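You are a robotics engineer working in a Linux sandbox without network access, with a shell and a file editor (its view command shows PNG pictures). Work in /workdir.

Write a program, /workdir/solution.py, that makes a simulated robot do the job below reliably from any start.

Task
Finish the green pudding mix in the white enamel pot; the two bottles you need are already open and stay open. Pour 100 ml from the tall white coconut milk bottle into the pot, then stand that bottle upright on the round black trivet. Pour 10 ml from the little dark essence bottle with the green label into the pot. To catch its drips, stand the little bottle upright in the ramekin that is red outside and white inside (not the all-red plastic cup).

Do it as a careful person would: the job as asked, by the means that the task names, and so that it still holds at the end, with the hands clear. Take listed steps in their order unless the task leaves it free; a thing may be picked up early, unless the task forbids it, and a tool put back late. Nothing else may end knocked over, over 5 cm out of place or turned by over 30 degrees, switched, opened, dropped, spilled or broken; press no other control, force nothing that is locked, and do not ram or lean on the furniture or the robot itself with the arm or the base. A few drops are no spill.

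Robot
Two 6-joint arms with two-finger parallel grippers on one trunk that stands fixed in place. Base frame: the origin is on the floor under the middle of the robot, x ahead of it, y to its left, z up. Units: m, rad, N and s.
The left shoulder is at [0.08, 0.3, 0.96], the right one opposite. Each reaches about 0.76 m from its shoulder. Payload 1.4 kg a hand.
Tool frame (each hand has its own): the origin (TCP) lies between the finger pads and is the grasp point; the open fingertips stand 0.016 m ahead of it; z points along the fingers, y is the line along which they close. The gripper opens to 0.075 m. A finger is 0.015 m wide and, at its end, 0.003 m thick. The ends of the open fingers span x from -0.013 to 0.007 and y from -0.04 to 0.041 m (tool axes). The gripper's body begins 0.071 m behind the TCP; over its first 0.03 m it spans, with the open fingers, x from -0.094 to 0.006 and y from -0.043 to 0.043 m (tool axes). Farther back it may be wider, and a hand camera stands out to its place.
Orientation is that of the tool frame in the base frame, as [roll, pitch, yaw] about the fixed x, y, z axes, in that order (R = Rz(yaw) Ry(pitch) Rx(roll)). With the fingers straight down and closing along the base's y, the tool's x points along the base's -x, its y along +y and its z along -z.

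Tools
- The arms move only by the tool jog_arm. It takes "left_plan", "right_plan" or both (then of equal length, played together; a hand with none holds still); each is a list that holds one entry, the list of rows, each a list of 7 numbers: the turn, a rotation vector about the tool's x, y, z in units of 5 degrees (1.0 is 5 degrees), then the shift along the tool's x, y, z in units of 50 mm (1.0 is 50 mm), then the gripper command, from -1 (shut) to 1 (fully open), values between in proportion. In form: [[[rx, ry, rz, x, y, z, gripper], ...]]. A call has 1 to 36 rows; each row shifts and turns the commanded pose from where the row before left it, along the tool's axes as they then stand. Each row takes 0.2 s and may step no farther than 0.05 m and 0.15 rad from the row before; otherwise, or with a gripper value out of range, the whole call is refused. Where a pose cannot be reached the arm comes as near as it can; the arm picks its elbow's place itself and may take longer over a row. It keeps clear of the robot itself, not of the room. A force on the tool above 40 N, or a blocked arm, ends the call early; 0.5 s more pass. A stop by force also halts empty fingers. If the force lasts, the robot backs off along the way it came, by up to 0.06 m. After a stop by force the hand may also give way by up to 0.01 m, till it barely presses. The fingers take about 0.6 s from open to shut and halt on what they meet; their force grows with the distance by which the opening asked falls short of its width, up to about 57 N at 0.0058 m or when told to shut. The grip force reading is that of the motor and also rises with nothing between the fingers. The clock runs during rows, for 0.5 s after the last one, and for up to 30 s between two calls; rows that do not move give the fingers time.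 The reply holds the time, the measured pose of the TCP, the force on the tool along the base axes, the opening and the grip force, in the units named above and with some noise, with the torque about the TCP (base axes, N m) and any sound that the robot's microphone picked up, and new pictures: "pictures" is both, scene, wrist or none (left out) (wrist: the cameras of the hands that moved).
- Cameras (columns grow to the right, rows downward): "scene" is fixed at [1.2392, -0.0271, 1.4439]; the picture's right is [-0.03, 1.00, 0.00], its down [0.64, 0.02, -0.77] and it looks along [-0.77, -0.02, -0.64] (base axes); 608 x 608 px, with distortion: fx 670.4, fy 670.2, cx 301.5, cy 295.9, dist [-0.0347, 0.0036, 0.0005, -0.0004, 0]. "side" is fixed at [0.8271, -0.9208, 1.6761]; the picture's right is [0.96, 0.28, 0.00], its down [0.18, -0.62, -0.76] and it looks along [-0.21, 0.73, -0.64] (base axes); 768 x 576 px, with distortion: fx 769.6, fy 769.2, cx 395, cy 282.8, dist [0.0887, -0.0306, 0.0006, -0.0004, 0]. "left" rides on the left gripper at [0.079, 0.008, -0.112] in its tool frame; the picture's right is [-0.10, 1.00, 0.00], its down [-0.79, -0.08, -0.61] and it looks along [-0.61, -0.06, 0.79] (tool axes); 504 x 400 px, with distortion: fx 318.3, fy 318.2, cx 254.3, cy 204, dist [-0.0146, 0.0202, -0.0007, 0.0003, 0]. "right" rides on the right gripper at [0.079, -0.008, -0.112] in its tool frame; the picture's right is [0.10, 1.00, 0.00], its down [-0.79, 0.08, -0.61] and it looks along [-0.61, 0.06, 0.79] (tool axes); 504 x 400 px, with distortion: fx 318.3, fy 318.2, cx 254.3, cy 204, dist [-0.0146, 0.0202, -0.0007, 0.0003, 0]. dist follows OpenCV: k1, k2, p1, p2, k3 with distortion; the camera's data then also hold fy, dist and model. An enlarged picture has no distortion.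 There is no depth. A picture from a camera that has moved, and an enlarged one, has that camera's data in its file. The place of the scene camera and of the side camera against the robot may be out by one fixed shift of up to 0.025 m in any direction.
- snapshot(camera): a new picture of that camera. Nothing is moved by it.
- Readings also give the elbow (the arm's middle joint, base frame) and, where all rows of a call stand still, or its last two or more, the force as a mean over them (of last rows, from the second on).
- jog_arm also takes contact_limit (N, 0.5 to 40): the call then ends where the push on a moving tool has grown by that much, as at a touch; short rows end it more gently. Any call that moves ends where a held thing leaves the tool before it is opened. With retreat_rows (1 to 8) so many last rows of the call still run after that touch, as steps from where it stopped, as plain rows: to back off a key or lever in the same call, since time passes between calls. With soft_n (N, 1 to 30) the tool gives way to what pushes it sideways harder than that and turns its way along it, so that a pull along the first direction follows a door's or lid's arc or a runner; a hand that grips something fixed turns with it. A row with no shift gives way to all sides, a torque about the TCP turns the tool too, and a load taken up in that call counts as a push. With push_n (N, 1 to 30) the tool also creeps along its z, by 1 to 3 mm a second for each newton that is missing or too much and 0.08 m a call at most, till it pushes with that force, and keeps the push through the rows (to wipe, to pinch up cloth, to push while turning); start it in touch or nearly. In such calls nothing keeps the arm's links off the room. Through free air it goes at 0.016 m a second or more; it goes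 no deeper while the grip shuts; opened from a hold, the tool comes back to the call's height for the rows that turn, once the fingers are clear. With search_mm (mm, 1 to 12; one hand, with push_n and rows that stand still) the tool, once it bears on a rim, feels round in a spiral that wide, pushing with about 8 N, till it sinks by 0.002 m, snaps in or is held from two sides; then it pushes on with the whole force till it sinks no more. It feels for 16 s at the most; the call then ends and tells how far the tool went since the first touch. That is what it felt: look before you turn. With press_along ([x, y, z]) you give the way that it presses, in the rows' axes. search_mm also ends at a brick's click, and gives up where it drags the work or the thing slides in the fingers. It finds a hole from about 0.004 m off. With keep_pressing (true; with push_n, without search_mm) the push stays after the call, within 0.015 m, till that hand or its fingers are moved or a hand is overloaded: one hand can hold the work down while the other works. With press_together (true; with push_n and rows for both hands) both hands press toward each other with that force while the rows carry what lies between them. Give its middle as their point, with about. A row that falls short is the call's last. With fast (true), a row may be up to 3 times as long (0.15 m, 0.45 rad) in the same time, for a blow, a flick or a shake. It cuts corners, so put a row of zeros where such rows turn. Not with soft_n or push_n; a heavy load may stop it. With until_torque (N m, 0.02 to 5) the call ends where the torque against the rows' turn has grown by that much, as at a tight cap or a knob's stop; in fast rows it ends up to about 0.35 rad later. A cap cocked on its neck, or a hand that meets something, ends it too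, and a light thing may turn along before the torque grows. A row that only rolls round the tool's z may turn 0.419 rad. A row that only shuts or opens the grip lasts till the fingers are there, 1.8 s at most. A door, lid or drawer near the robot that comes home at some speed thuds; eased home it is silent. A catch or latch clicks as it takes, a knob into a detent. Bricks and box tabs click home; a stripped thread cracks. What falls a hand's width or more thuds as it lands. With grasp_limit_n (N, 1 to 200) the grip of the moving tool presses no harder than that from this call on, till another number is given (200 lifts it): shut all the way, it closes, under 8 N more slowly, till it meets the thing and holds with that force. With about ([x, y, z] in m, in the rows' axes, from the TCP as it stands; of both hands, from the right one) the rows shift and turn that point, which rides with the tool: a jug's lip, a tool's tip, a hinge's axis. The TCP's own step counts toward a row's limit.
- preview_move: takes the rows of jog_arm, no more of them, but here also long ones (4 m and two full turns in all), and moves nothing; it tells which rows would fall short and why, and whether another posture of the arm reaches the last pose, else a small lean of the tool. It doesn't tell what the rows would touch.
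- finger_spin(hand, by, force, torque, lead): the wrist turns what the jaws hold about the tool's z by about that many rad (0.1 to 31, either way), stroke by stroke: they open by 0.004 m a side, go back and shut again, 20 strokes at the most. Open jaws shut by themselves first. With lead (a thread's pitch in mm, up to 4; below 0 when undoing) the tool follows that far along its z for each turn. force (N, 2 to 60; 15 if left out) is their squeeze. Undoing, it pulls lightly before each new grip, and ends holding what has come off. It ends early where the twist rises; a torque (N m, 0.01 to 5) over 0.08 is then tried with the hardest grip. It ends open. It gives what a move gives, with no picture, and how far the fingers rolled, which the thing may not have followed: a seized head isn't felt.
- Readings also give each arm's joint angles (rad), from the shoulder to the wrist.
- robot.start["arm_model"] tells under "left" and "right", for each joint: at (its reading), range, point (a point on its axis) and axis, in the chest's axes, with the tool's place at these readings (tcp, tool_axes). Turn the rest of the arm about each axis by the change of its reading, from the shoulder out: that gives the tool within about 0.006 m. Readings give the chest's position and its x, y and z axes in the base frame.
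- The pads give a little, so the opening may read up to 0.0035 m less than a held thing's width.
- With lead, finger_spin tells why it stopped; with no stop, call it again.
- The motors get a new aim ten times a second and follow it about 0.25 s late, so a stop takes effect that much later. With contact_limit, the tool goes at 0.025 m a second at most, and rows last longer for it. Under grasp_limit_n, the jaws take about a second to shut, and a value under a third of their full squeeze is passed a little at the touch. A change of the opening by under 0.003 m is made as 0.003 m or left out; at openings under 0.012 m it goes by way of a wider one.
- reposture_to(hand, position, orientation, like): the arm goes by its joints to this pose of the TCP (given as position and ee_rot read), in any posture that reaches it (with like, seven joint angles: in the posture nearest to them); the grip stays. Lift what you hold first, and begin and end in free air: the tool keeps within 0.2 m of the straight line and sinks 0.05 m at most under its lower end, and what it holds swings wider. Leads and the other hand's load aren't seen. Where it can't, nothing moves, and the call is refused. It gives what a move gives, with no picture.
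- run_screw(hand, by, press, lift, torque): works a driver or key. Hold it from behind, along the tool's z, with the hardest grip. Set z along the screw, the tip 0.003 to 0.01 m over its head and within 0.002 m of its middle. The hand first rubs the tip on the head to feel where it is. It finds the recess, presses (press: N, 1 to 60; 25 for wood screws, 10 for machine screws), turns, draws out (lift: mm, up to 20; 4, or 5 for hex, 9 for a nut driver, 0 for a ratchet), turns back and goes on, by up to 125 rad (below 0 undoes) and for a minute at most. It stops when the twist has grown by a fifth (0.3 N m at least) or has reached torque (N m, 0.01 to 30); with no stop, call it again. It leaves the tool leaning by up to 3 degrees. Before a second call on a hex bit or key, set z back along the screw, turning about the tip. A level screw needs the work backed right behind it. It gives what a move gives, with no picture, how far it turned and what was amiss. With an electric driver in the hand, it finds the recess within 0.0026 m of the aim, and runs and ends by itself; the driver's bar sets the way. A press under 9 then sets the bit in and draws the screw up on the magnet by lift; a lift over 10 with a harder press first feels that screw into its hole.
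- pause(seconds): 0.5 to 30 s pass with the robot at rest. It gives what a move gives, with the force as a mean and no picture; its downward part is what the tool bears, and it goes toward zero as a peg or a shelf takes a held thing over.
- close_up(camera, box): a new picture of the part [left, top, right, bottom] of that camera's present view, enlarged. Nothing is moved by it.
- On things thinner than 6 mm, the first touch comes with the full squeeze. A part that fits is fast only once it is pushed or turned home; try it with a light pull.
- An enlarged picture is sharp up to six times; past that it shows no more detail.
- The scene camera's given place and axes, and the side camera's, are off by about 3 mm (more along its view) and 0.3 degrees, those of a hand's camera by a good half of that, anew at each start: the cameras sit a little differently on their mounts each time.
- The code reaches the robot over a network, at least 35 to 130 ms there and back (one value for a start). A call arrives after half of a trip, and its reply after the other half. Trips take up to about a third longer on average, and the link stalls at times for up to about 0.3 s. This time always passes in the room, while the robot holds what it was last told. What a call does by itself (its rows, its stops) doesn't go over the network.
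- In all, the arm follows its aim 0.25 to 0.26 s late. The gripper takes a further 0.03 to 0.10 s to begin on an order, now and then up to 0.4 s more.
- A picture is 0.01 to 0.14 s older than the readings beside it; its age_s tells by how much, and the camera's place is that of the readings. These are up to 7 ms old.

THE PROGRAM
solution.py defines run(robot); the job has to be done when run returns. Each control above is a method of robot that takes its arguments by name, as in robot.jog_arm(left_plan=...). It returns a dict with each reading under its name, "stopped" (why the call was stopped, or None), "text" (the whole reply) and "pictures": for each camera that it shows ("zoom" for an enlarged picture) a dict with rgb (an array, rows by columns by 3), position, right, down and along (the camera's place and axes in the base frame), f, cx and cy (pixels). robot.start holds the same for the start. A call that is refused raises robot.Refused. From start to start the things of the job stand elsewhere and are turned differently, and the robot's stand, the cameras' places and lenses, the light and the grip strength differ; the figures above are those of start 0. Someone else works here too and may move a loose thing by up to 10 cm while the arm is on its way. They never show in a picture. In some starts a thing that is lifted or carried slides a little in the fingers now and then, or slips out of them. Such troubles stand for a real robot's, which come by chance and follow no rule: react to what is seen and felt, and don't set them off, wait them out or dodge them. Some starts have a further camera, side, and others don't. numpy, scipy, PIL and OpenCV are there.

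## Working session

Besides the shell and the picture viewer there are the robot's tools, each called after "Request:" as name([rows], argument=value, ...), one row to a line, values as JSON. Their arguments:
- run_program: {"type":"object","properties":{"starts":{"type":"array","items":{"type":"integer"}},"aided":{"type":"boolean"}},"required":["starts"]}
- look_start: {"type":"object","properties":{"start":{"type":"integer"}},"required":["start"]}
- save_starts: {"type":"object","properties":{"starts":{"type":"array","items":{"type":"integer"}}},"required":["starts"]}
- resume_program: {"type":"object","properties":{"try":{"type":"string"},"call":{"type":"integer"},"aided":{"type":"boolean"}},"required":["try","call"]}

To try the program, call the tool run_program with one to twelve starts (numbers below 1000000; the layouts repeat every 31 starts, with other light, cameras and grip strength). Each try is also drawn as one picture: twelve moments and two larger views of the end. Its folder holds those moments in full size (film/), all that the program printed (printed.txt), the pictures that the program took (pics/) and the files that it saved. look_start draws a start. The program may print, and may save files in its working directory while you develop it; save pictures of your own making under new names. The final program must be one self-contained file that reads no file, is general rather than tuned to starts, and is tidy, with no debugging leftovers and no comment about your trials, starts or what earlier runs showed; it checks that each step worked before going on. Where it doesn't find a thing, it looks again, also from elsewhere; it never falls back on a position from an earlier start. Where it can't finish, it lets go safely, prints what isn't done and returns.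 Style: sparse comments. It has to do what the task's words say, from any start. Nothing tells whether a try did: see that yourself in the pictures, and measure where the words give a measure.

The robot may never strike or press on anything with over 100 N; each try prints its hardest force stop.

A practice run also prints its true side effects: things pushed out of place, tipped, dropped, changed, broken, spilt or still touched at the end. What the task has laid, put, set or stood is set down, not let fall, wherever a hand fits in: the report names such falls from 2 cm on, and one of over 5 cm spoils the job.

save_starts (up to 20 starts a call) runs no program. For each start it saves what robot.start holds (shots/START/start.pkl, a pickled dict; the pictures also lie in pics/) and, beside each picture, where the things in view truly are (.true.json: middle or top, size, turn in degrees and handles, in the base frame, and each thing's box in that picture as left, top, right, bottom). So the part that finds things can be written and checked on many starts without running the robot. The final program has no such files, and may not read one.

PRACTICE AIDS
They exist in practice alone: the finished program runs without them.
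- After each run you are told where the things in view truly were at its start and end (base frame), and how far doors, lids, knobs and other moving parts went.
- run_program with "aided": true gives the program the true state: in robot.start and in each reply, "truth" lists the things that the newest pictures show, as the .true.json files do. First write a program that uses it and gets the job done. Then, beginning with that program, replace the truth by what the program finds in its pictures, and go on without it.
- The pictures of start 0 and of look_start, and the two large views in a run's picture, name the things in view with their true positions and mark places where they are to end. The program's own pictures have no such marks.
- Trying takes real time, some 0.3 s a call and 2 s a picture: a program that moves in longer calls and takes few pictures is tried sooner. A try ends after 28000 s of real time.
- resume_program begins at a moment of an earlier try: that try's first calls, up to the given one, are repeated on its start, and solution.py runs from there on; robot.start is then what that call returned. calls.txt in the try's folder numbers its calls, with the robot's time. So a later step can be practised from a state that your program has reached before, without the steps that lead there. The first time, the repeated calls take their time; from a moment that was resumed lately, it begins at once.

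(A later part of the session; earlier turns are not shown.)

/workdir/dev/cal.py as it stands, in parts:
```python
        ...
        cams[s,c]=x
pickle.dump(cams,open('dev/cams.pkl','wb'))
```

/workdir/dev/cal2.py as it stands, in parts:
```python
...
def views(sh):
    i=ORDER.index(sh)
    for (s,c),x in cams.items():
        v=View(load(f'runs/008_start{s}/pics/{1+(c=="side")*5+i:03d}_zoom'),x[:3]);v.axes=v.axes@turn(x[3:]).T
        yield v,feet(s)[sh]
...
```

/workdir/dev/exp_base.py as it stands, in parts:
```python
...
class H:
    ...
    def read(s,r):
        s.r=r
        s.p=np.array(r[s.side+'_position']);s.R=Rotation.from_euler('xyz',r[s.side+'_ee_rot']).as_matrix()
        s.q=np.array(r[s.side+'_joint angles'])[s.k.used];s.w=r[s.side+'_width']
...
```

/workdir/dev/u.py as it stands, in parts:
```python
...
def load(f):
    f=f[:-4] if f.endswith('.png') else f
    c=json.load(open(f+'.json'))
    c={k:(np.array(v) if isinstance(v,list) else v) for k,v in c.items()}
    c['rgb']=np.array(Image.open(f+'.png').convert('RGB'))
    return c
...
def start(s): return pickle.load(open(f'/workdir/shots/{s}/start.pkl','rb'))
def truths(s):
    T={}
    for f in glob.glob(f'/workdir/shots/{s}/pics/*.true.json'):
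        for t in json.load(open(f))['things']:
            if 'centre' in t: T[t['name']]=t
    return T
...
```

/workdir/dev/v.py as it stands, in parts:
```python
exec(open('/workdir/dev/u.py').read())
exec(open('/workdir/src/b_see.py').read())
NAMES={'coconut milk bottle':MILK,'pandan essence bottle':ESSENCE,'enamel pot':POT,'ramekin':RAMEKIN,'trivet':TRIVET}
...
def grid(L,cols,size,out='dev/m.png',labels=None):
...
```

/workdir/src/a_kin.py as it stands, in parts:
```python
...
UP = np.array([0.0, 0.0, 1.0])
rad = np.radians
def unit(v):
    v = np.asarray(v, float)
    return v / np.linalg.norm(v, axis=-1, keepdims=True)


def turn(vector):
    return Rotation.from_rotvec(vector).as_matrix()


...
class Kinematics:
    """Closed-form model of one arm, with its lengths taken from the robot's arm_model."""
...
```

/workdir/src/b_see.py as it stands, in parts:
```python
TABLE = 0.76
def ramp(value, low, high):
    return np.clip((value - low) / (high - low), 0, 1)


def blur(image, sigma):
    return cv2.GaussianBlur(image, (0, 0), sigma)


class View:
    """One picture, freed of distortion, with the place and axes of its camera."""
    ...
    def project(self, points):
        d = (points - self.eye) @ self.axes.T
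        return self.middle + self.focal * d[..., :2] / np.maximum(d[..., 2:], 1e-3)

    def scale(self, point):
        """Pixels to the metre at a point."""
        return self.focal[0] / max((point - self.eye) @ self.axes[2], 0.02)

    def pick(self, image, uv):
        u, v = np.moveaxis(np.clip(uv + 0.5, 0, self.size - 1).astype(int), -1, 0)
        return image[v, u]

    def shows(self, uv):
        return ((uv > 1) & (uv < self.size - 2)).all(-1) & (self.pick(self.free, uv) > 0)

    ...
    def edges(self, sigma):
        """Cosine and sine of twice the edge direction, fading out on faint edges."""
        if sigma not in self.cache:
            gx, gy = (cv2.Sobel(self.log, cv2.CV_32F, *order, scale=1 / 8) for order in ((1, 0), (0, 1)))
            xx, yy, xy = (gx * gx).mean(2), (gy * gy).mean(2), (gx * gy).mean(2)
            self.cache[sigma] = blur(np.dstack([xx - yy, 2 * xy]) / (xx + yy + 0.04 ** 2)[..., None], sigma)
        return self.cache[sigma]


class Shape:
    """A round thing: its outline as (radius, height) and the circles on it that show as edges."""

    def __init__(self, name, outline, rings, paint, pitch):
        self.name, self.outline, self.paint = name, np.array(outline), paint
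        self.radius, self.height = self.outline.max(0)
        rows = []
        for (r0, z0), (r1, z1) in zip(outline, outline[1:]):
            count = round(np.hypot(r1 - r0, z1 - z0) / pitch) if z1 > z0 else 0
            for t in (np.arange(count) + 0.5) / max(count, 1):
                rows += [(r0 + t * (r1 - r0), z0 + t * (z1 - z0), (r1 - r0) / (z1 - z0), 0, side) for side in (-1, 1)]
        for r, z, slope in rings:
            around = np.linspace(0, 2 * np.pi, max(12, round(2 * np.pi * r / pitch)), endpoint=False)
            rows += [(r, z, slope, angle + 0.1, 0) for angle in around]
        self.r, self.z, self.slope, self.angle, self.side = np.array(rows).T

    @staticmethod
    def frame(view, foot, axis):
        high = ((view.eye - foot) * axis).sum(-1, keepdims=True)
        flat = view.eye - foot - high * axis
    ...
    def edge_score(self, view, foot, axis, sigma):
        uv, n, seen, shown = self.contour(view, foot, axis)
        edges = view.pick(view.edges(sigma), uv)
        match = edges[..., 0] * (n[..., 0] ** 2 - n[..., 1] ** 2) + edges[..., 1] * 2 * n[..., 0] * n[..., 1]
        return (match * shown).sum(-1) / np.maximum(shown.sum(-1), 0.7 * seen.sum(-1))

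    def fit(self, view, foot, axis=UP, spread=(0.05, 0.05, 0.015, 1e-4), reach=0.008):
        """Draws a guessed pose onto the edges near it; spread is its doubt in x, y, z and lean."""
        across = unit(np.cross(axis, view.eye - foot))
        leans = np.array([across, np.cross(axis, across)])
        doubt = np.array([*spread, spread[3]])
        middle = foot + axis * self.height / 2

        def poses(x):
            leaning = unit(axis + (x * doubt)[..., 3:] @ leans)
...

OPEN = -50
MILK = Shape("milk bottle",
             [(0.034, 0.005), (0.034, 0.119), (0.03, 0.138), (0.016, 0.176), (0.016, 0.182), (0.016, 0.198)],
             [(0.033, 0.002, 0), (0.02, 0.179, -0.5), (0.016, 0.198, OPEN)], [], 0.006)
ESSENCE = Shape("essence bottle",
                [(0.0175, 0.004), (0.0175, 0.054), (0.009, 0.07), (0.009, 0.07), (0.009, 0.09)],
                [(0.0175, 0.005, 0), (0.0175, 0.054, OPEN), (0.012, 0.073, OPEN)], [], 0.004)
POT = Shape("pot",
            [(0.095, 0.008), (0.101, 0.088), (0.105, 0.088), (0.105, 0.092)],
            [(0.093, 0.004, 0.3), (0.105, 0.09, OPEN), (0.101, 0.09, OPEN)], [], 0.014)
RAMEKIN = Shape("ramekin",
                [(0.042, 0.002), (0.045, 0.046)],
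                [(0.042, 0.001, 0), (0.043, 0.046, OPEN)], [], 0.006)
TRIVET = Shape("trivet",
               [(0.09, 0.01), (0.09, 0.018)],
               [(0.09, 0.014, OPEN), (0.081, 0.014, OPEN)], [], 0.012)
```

View /workdir/dev/m.png

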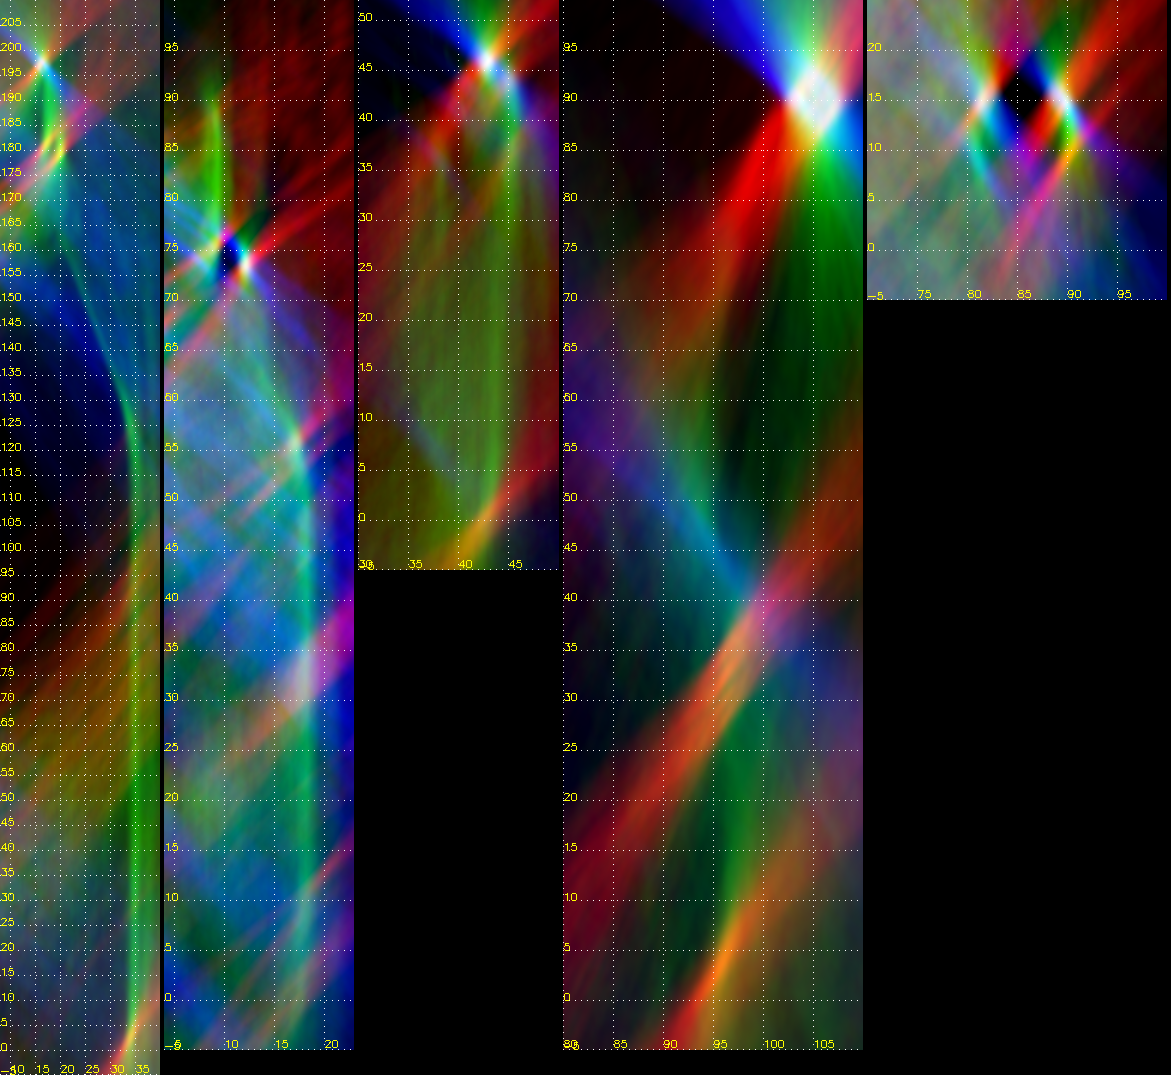

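```bash
cd /workdir; python - <<'E'
s=open('src/b_see.py').read()
i=s.index('OPEN = -50')
s=s[:i]+'''OPEN = -50
MILK = Shape("milk bottle",
             [(0.034, 0.005), (0.034, 0.122), (0.029, 0.14), (0.016, 0.175), (0.016, 0.198)],
             [(0.0335, 0.003, 0), (0.02, 0.18, -0.5), (0.0165, 0.181, 0), (0.016, 0.198, OPEN)], [], 0.006)
ESSENCE = Shape("essence bottle",
                [(0.0175, 0.004), (0.0175, 0.055), (0.01, 0.07)],
                [(0.0175, 0.01, 0), (0.0172, 0.0555, OPEN), (0.012, 0.0738, OPEN)], [], 0.004)
POT = Shape("pot",
            [(0.096, 0.008), (0.102, 0.07)],
            [(0.0955, 0.004, 0.1), (0.1068, 0.09, OPEN), (0.1032, 0.09, OPEN)], [], 0.014)
RAMEKIN = Shape("ramekin",
                [(0.043, 0.002), (0.0435, 0.034), (0.045, 0.042)],
                [(0.0428, 0.0005, 0), (0.043, 0.046, OPEN)], [], 0.006)
TRIVET = Shape("trivet",
               [(0.09, 0.01), (0.09, 0.018)],
               [(0.0895, 0.015, OPEN), (0.081, 0.015, OPEN)], [], 0.012)
'''
open('src/b_see.py','w').write(s)
E
cat > dev/t.py <<'E'
exec(open('/workdir/dev/v.py').read())
old=pickle.load(open('dev/fits.pkl','rb'))
D={};L={}
def pts(v,f,r,z,angs):
    e=unit((v.eye-f)*[1,1,0]);lat=np.cross(UP,e);a=rad(np.array(angs))[:,None]
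    return v.pick(v.rgb,v.project(f+r*(e*np.cos(a)+lat*np.sin(a))+z*UP))
for (s,c),F in old.items():
    v=View(start(s)['pictures'][c]);rgb=blur(v.rgb,1.5).reshape(-1,3);lum=rgb.mean(1)
    hi=rgb[(rgb.min(1)>np.percentile(rgb.min(1),90))&(rgb.max(1)<250)]
    w=np.median(hi/hi.mean(1,keepdims=True),0);med=np.median(lum)
    g=np.median(rgb/lum[:,None].clip(5),0)
    D.setdefault('white',[]).append([*w,med]);D.setdefault('grey',[]).append([*g,med])
    for k,(n,r,z,angs) in dict(milk=('milk bottle',.034,.1,[-30,0,30]),shoulder=('milk bottle',.025,.15,[-30,0,30]),collar=('milk bottle',.019,.18,[-30,0,30]),mouth=('milk bottle',0.005,.198,[0]),label=('essence bottle',.0175,.048,[-30,0,30]),inlabel=('essence bottle',.008,.055,[-30,0,30]),ecollar=('essence bottle',.011,.074,[-30,0,30]),
        red=('ramekin',.044,.025,[-30,0,30]),inside=('ramekin',.038,.035,[150,180,210]),mix=('pot',.04,.045,[120,180,240]),wall=('pot',.1,.07,[150,180,210]),ring=('trivet',.085,.018,range(0,360,30))).items():
        if n in F:
            p=np.median(pts(v,F[n],r,z,angs),0)/w;D.setdefault(k,[]).append([*(p/p.mean()),p.mean()/med])
for k,x in D.items():
    print(k.ljust(9),*[np.percentile(x,q,axis=0).round(2) for q in (3,50,97)])
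E
python dev/t.py
```

```text
white     [ 0.88  1.01  0.99 75.42] [ 0.92  1.04  1.03 91.73] [  0.96   1.06   1.07 112.06]
grey      [ 0.89  1.06  0.94 75.42] [ 0.93  1.07  0.98 91.73] [  0.97   1.08   1.03 112.06]
milk      [0.97 0.95 0.89 1.29] [1.04 0.98 0.97 2.52] [1.09 1.08 1.01 2.84]
shoulder  [0.98 0.94 0.93 1.59] [1.06 0.97 0.97 2.56] [1.1  1.05 1.01 2.96]
collar    [1.01 0.97 0.67 0.34] [1.16 1.01 0.82 0.85] [1.32 1.12 0.93 1.26]
mouth     [0.92 0.99 0.93 0.23] [0.98 1.04 0.98 0.58] [1.02 1.08 1.04 1.94]
label     [0.51 1.11 0.56 0.34] [0.86 1.42 0.67 0.81] [1.2  1.86 0.8  2.03]
inlabel   [0.69 1.06 0.54 0.14] [0.92 1.26 0.81 0.27] [1.1  1.7  1.   0.93]
ecollar   [1.01 0.97 0.93 1.37] [1.04 1.01 0.96 2.32] [1.06 1.04 0.99 2.81]
red       [1.48 0.23 0.18 0.24] [2.38 0.33 0.29 0.6 ] [2.58 0.75 0.78 0.84]
inside    [0.99 0.97 0.89 1.01] [1.03 1.   0.97 2.09] [1.08 1.05 1.   2.52]
mix       [0.7  1.16 1.02 1.36] [0.73 1.2  1.07 1.69] [0.79 1.24 1.1  1.93]
wall      [0.79 1.   0.99 1.38] [0.92 1.02 1.06 2.33] [1.01 1.11 1.13 2.65]
ring      [0.91 0.98 0.95 0.38] [0.95 1.01 1.03 0.46] [1.02 1.08 1.08 0.73]
```

```bash
cd /workdir; python - <<'E'
s=open('src/b_see.py').read()
s=s.replace('''        return self.cache[sigma]

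''','''        return self.cache[sigma]

    def colours(self):
        """How far each pixel is of each colour that the things are known by."""
        if "colours" not in self.cache:
            rgb = blur(self.rgb, 0.8) + 3
            some = rgb[self.free > 0][::7]
            bright = some[some.min(1) >= np.percentile(some.min(1), 88)]
            rgb = rgb / np.median(bright / bright.mean(1, keepdims=True), 0)
            r, g, b = np.moveaxis(rgb / rgb.mean(2, keepdims=True), 2, 0)
            light = rgb.mean(2) / np.median(some.mean(1))
            plain = ramp(np.maximum(np.maximum(r, g), b) - np.minimum(np.minimum(r, g), b), 0.4, 0.22)
            self.cache["colours"] = {
                "white": plain * ramp(light, 0.3, 1.2),
                "black": plain * ramp(light, 1.0, 0.6),
                "dark": ramp(light, 0.8, 0.4),
                "red": ramp(r - g, 0.5, 1.2),
                "mint": ramp(np.minimum(g - r, 1.5 * (b - r)), 0.15, 0.3) * ramp(light, 0.4, 1.0),
                "label": np.maximum(ramp(g - b, 0.15, 0.45) * ramp(g - r, -0.15, 0), ramp(light, 0.35, 0.15))}
        return self.cache["colours"]

''')
s=s.replace('''    def fit(self, view''','''    def paint_score(self, view, foot, axis):
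        frame = self.frame(view, foot, axis)[0]
        scores = []
        for colour, spots, angles in self.paint:
            local = np.array([(r * np.cos(a), r * np.sin(a), z) for r, z in spots for a in rad(angles)])
            uv = view.project(local @ frame + foot[..., None, :])
            scores.append(np.where(view.shows(uv), view.pick(view.colours()[colour], uv), 0.4).mean(-1))
        return np.prod(np.array(scores) + 0.02, 0) ** (1 / len(scores))

    def score(self, view, foot, axis=UP, sigma=0.8):
        return self.edge_score(view, foot, axis, sigma) * (0.2 + 0.8 * self.paint_score(view, foot, axis))

    def search(self, view, near, span, spread=(0.05, 0.05, 0.012, 1e-4), count=6):
        """The likeliest standing places within span of a point, best first, as (score, foot, axis)."""
        step = max(self.radius / 12, 2.5 / view.scale(near), span / 150)
        line = np.arange(-span, span + step, step)
        feet = near + np.stack(np.meshgrid(line, line, [0.0], indexing="ij"), -1).reshape(-1, 3)
        rough = np.where(view.shows(view.project(feet + UP * self.height / 2)), self.paint_score(view, feet, UP), 0)
        hopeful = np.argsort(-rough)[:4000]
        merit = np.zeros(len(feet))
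        merit[hopeful] = self.score(view, feet[hopeful], UP, round(0.7 * step * view.scale(near), 1))
        merit = merit.reshape(len(line), -1)
        peaks = np.flatnonzero((merit == ndimage.maximum_filter(merit, 5)) & (merit > 0))
        found = [self.fit(view, feet[i], UP, spread, 1.5 * step) for i in peaks[np.argsort(-merit.flat[peaks])[:count]]]
        return sorted(((self.score(view, *pose), *pose) for pose in found), key=lambda hit: -hit[0])

    def fit(self, view''')
i=s.index('OPEN = -50')
s=s[:i]+'''OPEN = -50
FRONT, BACK, AROUND = range(-60, 61, 30), range(120, 241, 30), range(0, 360, 30)
MILK = Shape("milk bottle",
             [(0.034, 0.005), (0.034, 0.122), (0.029, 0.14), (0.016, 0.175), (0.016, 0.198)],
             [(0.0335, 0.003, 0), (0.02, 0.18, -0.5), (0.0165, 0.181, 0), (0.016, 0.198, OPEN)],
             [("white", [(0.034, 0.015), (0.034, 0.06), (0.034, 0.11)], FRONT),
              ("white", [(0.029, 0.14), (0.021, 0.16)], FRONT)], 0.006)
ESSENCE = Shape("essence bottle",
                [(0.0175, 0.004), (0.0175, 0.055), (0.01, 0.07)],
                [(0.0175, 0.01, 0), (0.0172, 0.0555, OPEN), (0.012, 0.0738, OPEN)],
                [("label", [(0.0175, 0.015), (0.0175, 0.032), (0.0175, 0.05)], FRONT)], 0.004)
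POT = Shape("pot",
            [(0.096, 0.008), (0.102, 0.07)],
            [(0.0955, 0.004, 0.1), (0.1068, 0.09, OPEN), (0.1032, 0.09, OPEN)],
            [("mint", [(0.03, 0.045), (0.07, 0.045)], BACK), ("white", [(0.1, 0.07)], BACK)], 0.014)
RAMEKIN = Shape("ramekin",
                [(0.043, 0.002), (0.0435, 0.034), (0.045, 0.042)],
                [(0.0428, 0.0005, 0), (0.043, 0.046, OPEN)],
                [("red", [(0.044, 0.015), (0.044, 0.03)], FRONT), ("white", [(0.038, 0.035), (0.037, 0.025)], BACK)], 0.006)
TRIVET = Shape("trivet",
               [(0.09, 0.01), (0.09, 0.018)],
               [(0.0895, 0.015, OPEN), (0.081, 0.015, OPEN)],
               [("black", [(0.085, 0.017)], AROUND), ("dark", [(0.03, 0.017), (0.06, 0.017)], AROUND)], 0.012)
'''
open('src/b_see.py','w').write(s)
E
cat > dev/t.py <<'E'
exec(open('/workdir/dev/v.py').read())
ORDER=(MILK,ESSENCE,RAMEKIN,POT,TRIVET)
R={sh:[] for sh in ORDER};t0=time.time()
for s in range(40):
    st=start(s);F=feet(s)
    for c in ('scene','side'):
        v=View(st['pictures'][c])
        for sh in ORDER:
            if sh not in F: continue
            H=sh.search(v,np.array([0.55,0,TABLE]),0.5)
            ok=[np.linalg.norm((h[1]-F[sh])[:2])<0.04 for h in H]
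            good=max([h[0] for h,o in zip(H,ok) if o],default=0);bad=max([h[0] for h,o in zip(H,ok) if not o],default=0)
            R[sh].append((good,bad))
            if good<bad+0.1: print(s,c,sh.name,'%.2f %.2f'%(good,bad),[h[1].round(2) for h,o in zip(H,ok) if not o][:1])
for sh,x in R.items(): print(sh.name,np.percentile(x,[0,5,50,95,100],axis=0).T.round(2))
print(time.time()-t0)
E
python dev/t.py
```

```text
2 scene essence bottle 0.50 0.46 [array([0.62, 0.37, 0.76])]
2 side trivet 0.21 0.16 [array([0.4 , 0.45, 0.76])]
4 side milk bottle 0.29 0.21 [array([0.9 , 0.07, 0.76])]
5 scene essence bottle 0.50 0.41 [array([0.59, 0.06, 0.76])]
13 side essence bottle 0.17 0.26 [array([0.5 , 0.24, 0.76])]
20 scene essence bottle 0.40 0.33 [array([0.61, 0.32, 0.76])]
20 scene trivet 0.27 0.20 [array([0.36, 0.51, 0.76])]
24 side ramekin 0.18 0.15 [array([0.15, 0.5 , 0.76])]
25 scene essence bottle 0.38 0.35 [array([0.5 , 0.05, 0.76])]
26 scene trivet 0.23 0.19 [array([0.48, 0.29, 0.77])]
27 scene essence bottle 0.00 0.29 [array([0.2 , 0.14, 0.76])]
27 side essence bottle 0.27 0.33 [array([0.91, 0.21, 0.76])]
29 scene essence bottle 0.30 0.26 [array([ 0.83, -0.29,  0.76])]
29 scene trivet 0.26 0.19 [array([0.05, 0.5 , 0.76])]
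32 side essence bottle 0.30 0.32 [array([0.59, 0.29, 0.76])]
32 side trivet 0.19 0.15 [array([0.4 , 0.47, 0.76])]
36 scene trivet 0.36 0.31 [array([ 0.4 , -0.27,  0.76])]
38 side trivet 0.27 0.18 [array([ 0.05, -0.33,  0.76])]
39 side essence bottle 0.35 0.39 [array([0.6 , 0.34, 0.76])]
milk bottle [[0.29 0.61 0.74 0.82 0.84]
 [0.11 0.15 0.22 0.31 0.37]]
essence bottle [[0.   0.3  0.5  0.63 0.66]
 [0.16 0.19 0.26 0.36 0.46]]
ramekin [[0.18 0.54 0.83 0.9  0.92]
 [0.11 0.11 0.15 0.19 0.21]]
pot [[0.35 0.51 0.75 0.87 0.88]
 [0.09 0.1  0.14 0.19 0.24]]
trivet [[0.19 0.26 0.53 0.63 0.66]
 [0.12 0.13 0.18 0.24 0.32]]
91.0289990901947
```

```bash
cd /workdir; cat > dev/t.py <<'E'
exec(open('/workdir/dev/v.py').read())
old=pickle.load(open('dev/fits.pkl','rb'));cams=pickle.load(open('dev/cams.pkl','rb'))
ORDER=(MILK,ESSENCE,RAMEKIN,POT,TRIVET)
R={sh:[] for sh in ORDER};t0=time.time();Z={sh:[] for sh in ORDER}
for (s,c),x in cams.items():
    F=feet(s)
    V=[View(load(f'runs/008_start{s}/pics/{1+(c=="side")*5+i:03d}_zoom')) for i in range(5)]
    for i,sh in enumerate(ORDER):
        v=V[i];H=sh.search(v,old[s,c][sh.name]*[1,1,0]+TABLE*UP,0.02,count=3)
        bad=max([h[0] for j in range(5) if j!=i for h in sh.search(V[j],F[ORDER[j]],0.08,count=3) if np.linalg.norm(h[1]-F[sh])>0.05]) if sh is ESSENCE else 0
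        R[sh].append((H[0][0],sh.edge_score(v,*H[0][1:],0.8),sh.paint_score(v,*H[0][1:]),bad))
        true=v.eye+(F[sh]-v.eye-x[:3])@turn(x[3:])
        Z[sh].append((H[0][1]-true)@unit(v.eye-true)*1000)
for sh,x in R.items(): print(sh.name,np.percentile(x,[0,10,50,100],axis=0).T.round(2).tolist(),'depth err',np.mean(Z[sh]).round(1),np.std(Z[sh]).round(1))
print(time.time()-t0)
E
python dev/t.py
```

```text
milk bottle [[0.4, 0.58, 0.72, 0.86], [0.61, 0.67, 0.74, 0.85], [0.58, 0.84, 0.98, 1.02], [0.0, 0.0, 0.0, 0.0]] depth err 5.1 2.4
essence bottle [[0.2, 0.25, 0.49, 0.69], [0.29, 0.37, 0.63, 0.76], [0.36, 0.42, 0.77, 1.02], [0.11, 0.11, 0.15, 0.26]] depth err 1.7 7.9
ramekin [[0.56, 0.75, 0.85, 0.92], [0.74, 0.82, 0.87, 0.9], [0.7, 0.88, 0.98, 1.02], [0.0, 0.0, 0.0, 0.0]] depth err -3.4 2.1
pot [[0.44, 0.46, 0.7, 0.79], [0.57, 0.63, 0.78, 0.83], [0.49, 0.61, 0.93, 1.0], [0.0, 0.0, 0.0, 0.0]] depth err -0.6 5.5
trivet [[0.14, 0.24, 0.39, 0.69], [0.19, 0.27, 0.45, 0.7], [0.48, 0.6, 0.84, 1.01], [0.0, 0.0, 0.0, 0.0]] depth err -2.3 6.0
21.74639916419983
```

```bash
cd /workdir; cat > dev/t.py <<'E'
exec(open('/workdir/dev/v.py').read())
cams=pickle.load(open('dev/cams.pkl','rb'))
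L=[]
B=np.array([[-0.03,-0.39,0.845],[0.13,0.39,0.893]])
for s,c in ((0,'scene'),(2,'scene'),(3,'scene'),(7,'scene'),(0,'side'),(18,'side')):
    x=cams[s,c];v=View(start(s)['pictures'][c],x[:3]);v.axes=v.axes@turn(x[3:]).T
    im=(255*(v.rgb/255)**0.5).astype(np.uint8)
    import itertools
    C=list(itertools.product((0,1),repeat=3))
    for a in C:
        for b in C:
            if sum(np.abs(np.subtract(a,b)))==1:
                P=np.linspace([B[a[i],i] for i in range(3)],[B[b[i],i] for i in range(3)],30)
                for p in v.project(P): cv2.circle(im,tuple(int(k) for k in p),1,(255,0,255),-1)
    L.append(im)
grid(L,3,640)
E
python dev/t.py
```

```text
(no output)
```

View /workdir/dev/m.png

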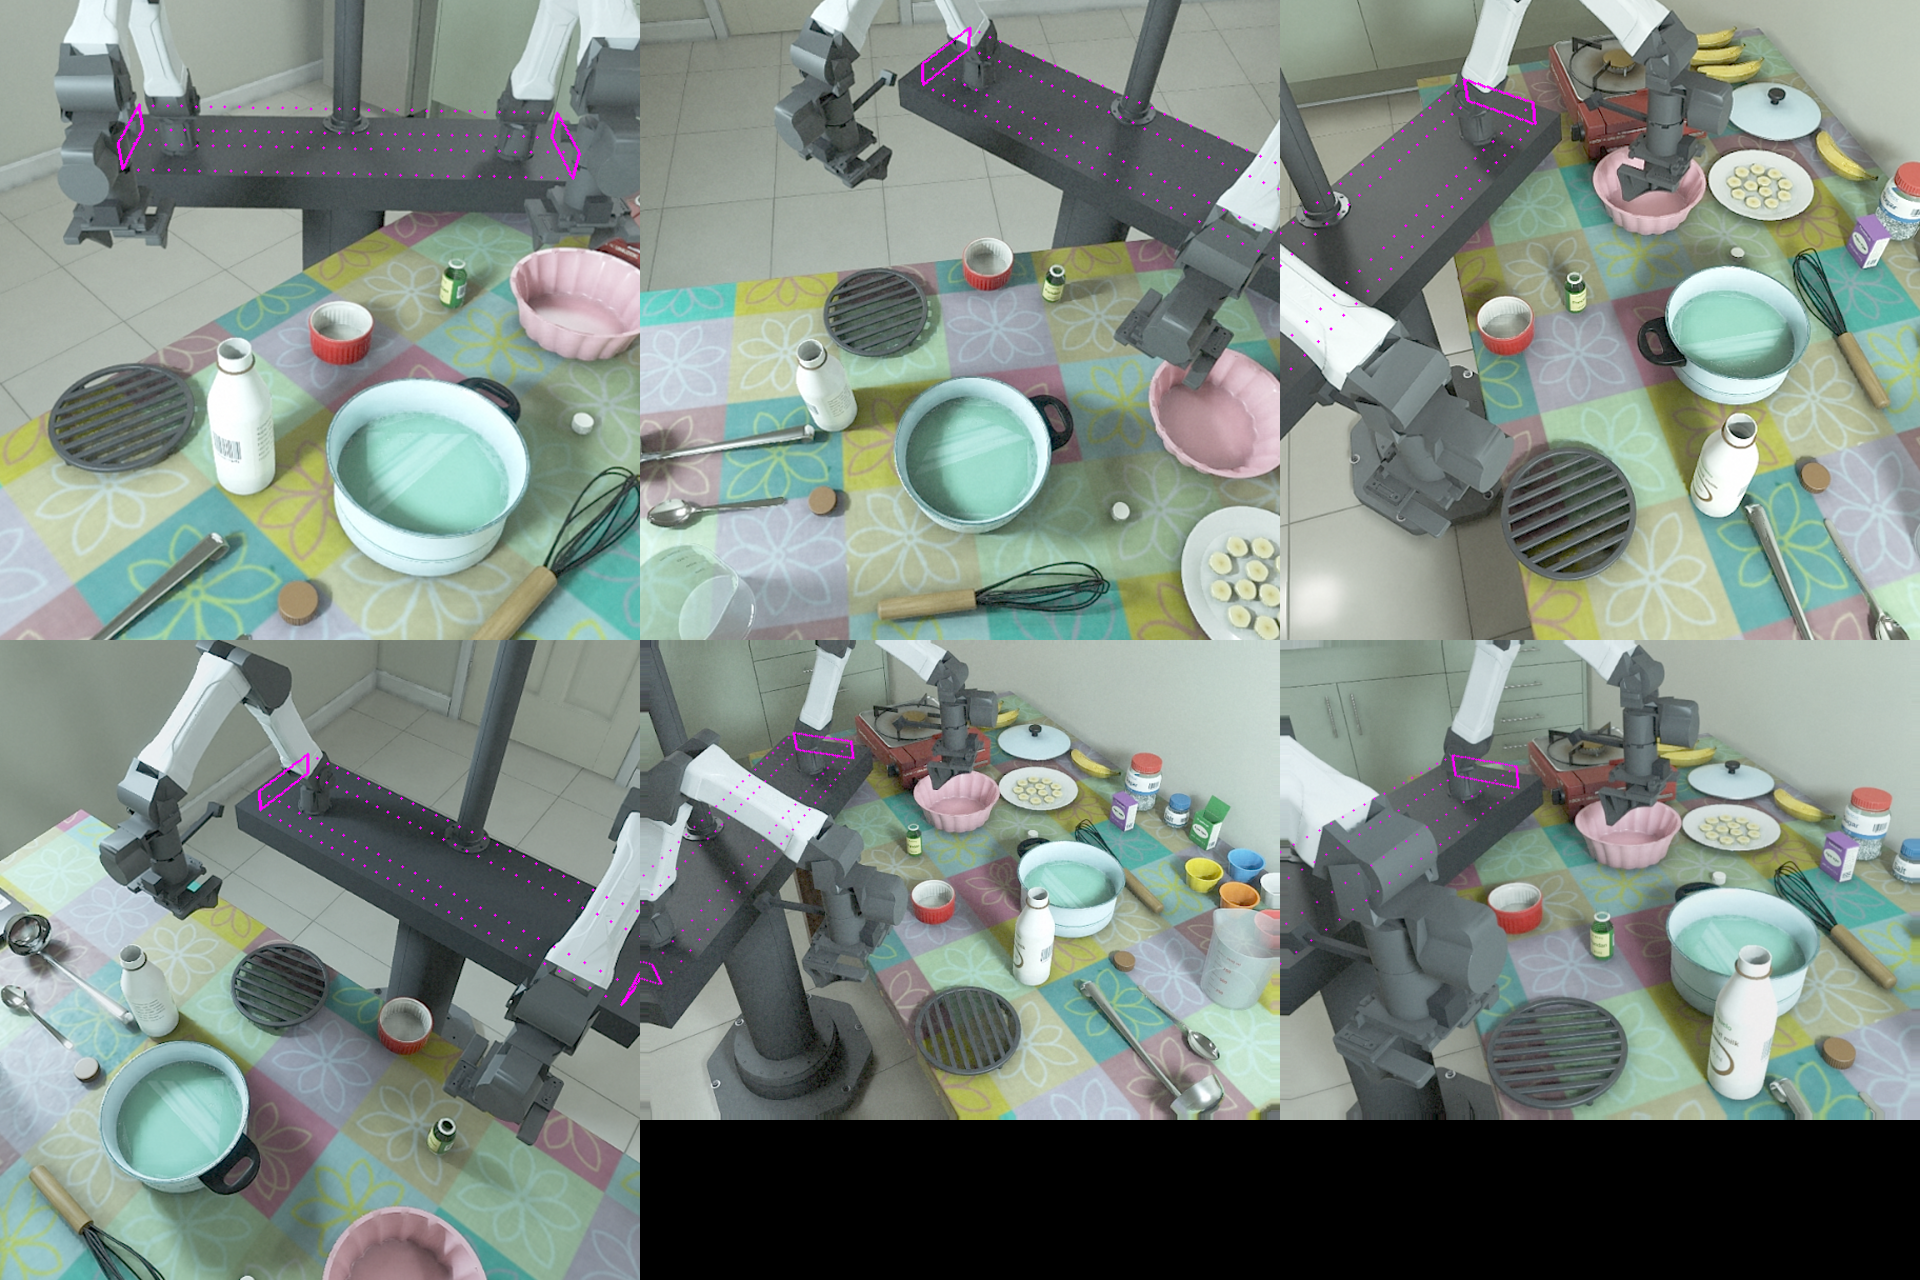

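```bash
cd /workdir; cat > dev/t.py <<'E'
exec(open('/workdir/dev/v.py').read())
cams=pickle.load(open('dev/cams.pkl','rb'))
def V(s,c):
    x=cams[s,c];v=View(start(s)['pictures'][c],x[:3]);v.axes=v.axes@turn(x[3:]).T;return v
a,b,c,d=V(2,'scene'),V(7,'scene'),V(3,'scene'),V(0,'side')
def res(p):
    x0,x1,y,z0,z1=p
    O=[(a,[x1,-y,z1],(247,79)),(a,[x1,-y,z0],(248,100)),(a,[x0,-y,z1],(287,41)),(b,[x1,-y,z1],(224,152)),(b,[x1,-y,z0],(227,177)),(b,[x0,-y,z1],(274.5,107)),(c,[x1,y,z1],(266,110)),(c,[x1,y,z0],(266,133)),(d,[x1,y,z1],((870-640)*1.2,(757-640)*1.2))]
    return np.concatenate([v.project(np.array(X))-uv for v,X,uv in O])
r=optimize.least_squares(res,[-0.03,0.15,0.4,0.8,0.89]);print(r.x,r.fun.round(1))
st=start(0);k=Kinematics(st['arm_model']['left'],np.array(st['chest position']));print(k.low,k.high,k.sign,k.base,k.bend)
k=Kinematics(st['arm_model']['right'],np.array(st['chest position']));print(k.low,k.high,k.sign)
for s in range(31):
    F=feet(s);T=truths(s)
    print(s,*[(sh.name[:3],F[sh][:2].round(2).tolist()) for sh in (MILK,POT,TRIVET,ESSENCE,RAMEKIN) if sh in F],T['enamel pot']['yaw'],np.round(T['fluted pudding mould']['centre'][:2],2) if 'fluted pudding mould' in T else '')
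E
python dev/t.py | tr -d "'(),"
```

```text
[-0.0593  0.1291  0.4718  0.753   0.8171] [-5.  -1.9 -3.7  0.5  5.7 -2.7 -1.6  4.2 -1.6  0.4  0.1 10.2 -3.1 -1.6 -1.8 -0.2 -3.8 -5.3]
[-2.5831 -1.5359  0.0349 -1.5359  0.0349 -2.0595] [3.0194 2.0595 3.0543 1.5359 3.1067 2.0595] [-1.  1.  1.  1. -1. -1.] [0.06   0.3    0.9599] 0.24028121048742487
[-2.5831 -1.5359  0.0349 -1.5359  0.0349 -2.0595] [3.0194 2.0595 3.0543 1.5359 3.1067 2.0595] [1. 1. 1. 1. 1. 1.]
0 mil [0.71 -0.12] pot [0.74 0.08] tri [0.63 -0.28] ess [0.38 0.16] ram [0.48 -0.01] -45.0 [0.42 0.34]
1 mil [0.72 -0.03] pot [0.67 0.17] tri [0.66 -0.22] ess [0.34 0.26] ram [0.37 0.14] -59.0 [0.39 0.44]
2 mil [0.76 -0.06] pot [0.7 0.16] tri [0.58 -0.13] ess [0.36 0.09] ram [0.39 -0.04] -34.0 [0.42 0.41]
3 mil [0.72 -0.1] pot [0.65 0.13] tri [0.56 -0.22] ess [0.39 0.09] ram [0.32 -0.01] 40.0 [0.39 0.37]
4 mil [0.65 0.02] pot [0.74 0.15] tri [0.64 -0.21] ess [0.38 0.11] ram [0.48 -0.01] -45.0 [0.42 0.41]
5 mil [0.72 -0.03] pot [0.68 0.15] tri [0.56 -0.1] ess [0.36 0.21] ram [0.38 -0.01] 46.0 [0.39 0.44]
6 mil [0.72 -0.1] pot [0.7 0.12] tri [0.66 -0.25] ess [0.34 0.11] ram [0.48 -0.04] -45.0 [0.39 0.37]
7 mil [0.59 -0.23] pot [0.7 -0.05] tri [0.41 -0.11] ess [0.48 0.27] ram [0.35 0.12] -96.0 [0.69 0.34]
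8 mil [0.72 -0.1] pot [0.7 0.12] tri [0.52 -0.16] ess [0.35 0.11] ram [0.44 0.04] -45.0 [0.39 0.37]
9 mil [0.69 -0.06] pot [0.67 0.15] tri [0.64 -0.26] ess [0.45 0.11] ram [0.37 -0.01] -45.0 [0.35 0.41]
10 mil [0.76 -0.06] pot [0.74 0.15] tri [0.7 -0.28] ess [0.46 0.1] ram [0.55 0.04] -45.0 [0.42 0.41]
11 mil [0.77 -0.09] pot [0.77 0.12] tri [0.65 -0.21] ess [0.55 0.06] ram [0.44 -0.01] -45.0 [0.46 0.37]
12 mil [0.72 -0.1] pot [0.65 0.11] tri [0.53 -0.12] ess [0.38 0.17] ram [0.32 0.05] -53.0 [0.39 0.37]
13 mil [0.79 -0.1] pot [0.77 0.12] tri [0.67 -0.24] ess [0.39 0.09] ram [0.41 -0.03] -45.0 [0.46 0.37]
14 mil [0.72 -0.1] pot [0.7 0.12] tri [0.62 -0.24] ess [0.37 0.15] ram [0.46 -0.06] -45.0 [0.39 0.37]
15 mil [0.76 -0.06] pot [0.74 0.15] tri [0.6 -0.13] ess [0.48 0.15] ram [0.33 0.05] -45.0 [0.42 0.41]
16 mil [0.72 -0.03] pot [0.63 0.13] tri [0.62 -0.25] ess [0.33 0.08] ram [0.43 -0.07] 53.0 [0.39 0.37]
17 mil [0.63 -0.05] pot [0.7 0.12] tri [0.54 -0.22] ess [0.5 0.07] ram [0.36 0.04] -45.0 [0.39 0.37]
18 mil [0.72 -0.1] pot [0.68 0.08] tri [0.5 -0.15] ess [0.47 0.05] ram [0.3 0.08] -47.0 [0.39 0.37]
19 mil [0.64 -0.18] pot [0.74 -0.0] tri [0.46 -0.13] ess [0.48 0.26] ram [0.41 0.14] -102.0 [0.74 0.39]
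20 mil [0.72 -0.03] pot [0.7 0.19] tri [0.59 -0.16] ess [0.34 0.14] ram [0.49 0.03] -45.0 [0.39 0.44]
21 mil [0.72 -0.1] pot [0.67 0.1] tri [0.55 -0.18] ess [0.44 0.0] ram [0.35 -0.04] 46.0 [0.39 0.37]
22 mil [0.76 -0.13] pot [0.74 0.08] tri [0.52 -0.2] ess [0.34 0.19] ram [0.46 -0.02] -45.0 [0.42 0.34]
23 mil [0.72 -0.1] pot [0.68 0.11] ess [0.4 0.14] ram [0.34 -0.02] 38.0 [0.39 0.37]
24 mil [0.69 -0.06] pot [0.67 0.15] tri [0.47 -0.1] ess [0.47 0.1] ram [0.23 0.08] -45.0 [0.35 0.41]
25 mil [0.69 -0.06] pot [0.62 0.16] tri [0.6 -0.24] ess [0.28 0.13] ram [0.39 0.02] 56.0 [0.35 0.41]
26 mil [0.76 -0.13] pot [0.74 0.08] tri [0.62 -0.23] ess [0.36 0.01] ram [0.49 -0.14] -45.0 [0.42 0.34]
27 mil [0.76 -0.13] pot [0.66 0.05] ess [0.4 0.12] ram [0.45 -0.04] -153.0 [0.42 0.34]
28 mil [0.69 -0.06] pot [0.64 0.15] tri [0.57 -0.18] ess [0.3 0.06] ram [0.43 0.02] -28.0 [0.35 0.41]
29 mil [0.47 -0.1] pot [0.68 -0.14] tri [0.4 0.04] ess [0.6 0.05] ram [0.55 0.26] -135.0 
30 mil [0.72 -0.1] pot [0.68 0.11] tri [0.6 -0.24] ess [0.34 0.19] ram [0.42 -0.04] 39.0 [0.39 0.37]
```

```bash
cd /workdir; cat > dev/t.py <<'E'
exec(open('/workdir/dev/v.py').read())
cams=pickle.load(open('dev/cams.pkl','rb'))
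def V(s,c):
    x=cams[s,c];v=View(start(s)['pictures'][c],x[:3]);v.axes=v.axes@turn(x[3:]).T;return v
def hit(v,uv,z):
    d=np.r_[(np.array(uv)-v.middle)/v.focal,1]@v.axes;return v.eye+d*(z-v.eye[2])/d[2]
a,b,c,d=V(2,'scene'),V(7,'scene'),V(3,'scene'),V(0,'scene')
for z in (0.82,0.84,0.86,0.88):
    print(z,'pole',hit(d,(328,118),z),hit(a,(492*.95,110*.95),z),hit(b,(468*.95,198*.95),z),hit(c,(42*.95,210*.95),z))
    print('  corner',hit(a,(247,79),z),hit(b,(224,152),z),hit(c,(266,110),z),hit(d,(328,168),z))
E
python dev/t.py
```

```text
0.82 pole [-0.1243 -0.0008  0.82  ] [-0.0956 -0.0169  0.82  ] [-0.0912 -0.013   0.82  ] [-0.0877  0.0233  0.82  ]
  corner [ 0.1304 -0.4556  0.82  ] [ 0.1183 -0.4765  0.82  ] [0.1399 0.4668 0.82  ] [ 0.0951 -0.0014  0.82  ]
0.84 pole [-0.0806 -0.0016  0.84  ] [-0.07   -0.0087  0.84  ] [-0.0694 -0.0052  0.84  ] [-0.0667  0.0107  0.84  ]
  corner [ 0.1504 -0.4366  0.84  ] [ 0.1352 -0.4578  0.84  ] [0.1551 0.4429 0.84  ] [ 0.1318 -0.0021  0.84  ]
0.86 pole [-0.0369 -0.0023  0.86  ] [-0.0445 -0.0005  0.86  ] [-0.0475  0.0025  0.86  ] [-0.0458 -0.002   0.86  ]
  corner [ 0.1704 -0.4177  0.86  ] [ 0.1521 -0.4392  0.86  ] [0.1703 0.4189 0.86  ] [ 0.1684 -0.0029  0.86  ]
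0.88 pole [ 0.0069 -0.0031  0.88  ] [-0.019   0.0077  0.88  ] [-0.0257  0.0103  0.88  ] [-0.0248 -0.0147  0.88  ]
  corner [ 0.1904 -0.3988  0.88  ] [ 0.169  -0.4205  0.88  ] [0.1855 0.395  0.88  ] [ 0.205  -0.0036  0.88  ]
```

```bash
cd /workdir
cat > dev/t.py <<'E'
exec(open('/workdir/dev/v.py').read())
def V(prof,th):
    r,z=np.array(prof).T;zs=np.linspace(z[0],z[-1],400);rs=np.interp(zs,z,r)
    # free surface through the lip: height(x,z)=z cos - x sin, x toward the lip
    lim=np.clip((r[-1]+(zs-z[-1])/np.tan(th))/rs,-1,1)
    return (rs**2*(np.arccos(lim)-lim*np.sqrt(1-lim**2))).mean()*(z[-1]-z[0])*1e6
M=[(0.033,0.002),(0.033,0.122),(0.028,0.14),(0.015,0.175),(0.015,0.198)];E=[(0.016,0.003),(0.016,0.056),(0.008,0.071),(0.008,0.09)]
for a in (10,40,50,55,60,65,70,75,80,83,85,87,90,92,95,100,105): print(a,round(V(M,rad(a))),round(V(E,rad(a)),1))
L=[]
for s in (0,2,3,7,9,11,13,18,20,26):
    for i,c in enumerate(('scene','side')):
        z=load(f'runs/008_start{s}/pics/{4+5*i:03d}_zoom');L.append(z['rgb'])
grid(L,5,380)
E
python dev/t.py
```

```text
10 530 53.2
40 523 52.1
50 518 51.5
55 512 51.0
60 502 49.7
65 484 47.5
70 454 44.0
75 403 37.7
80 313 28.4
83 250 22.4
85 208 18.4
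87 166 14.6
90 107 9.2
92 71 6.0
95 28 2.2
100 3 0.1
105 0 0.0
```

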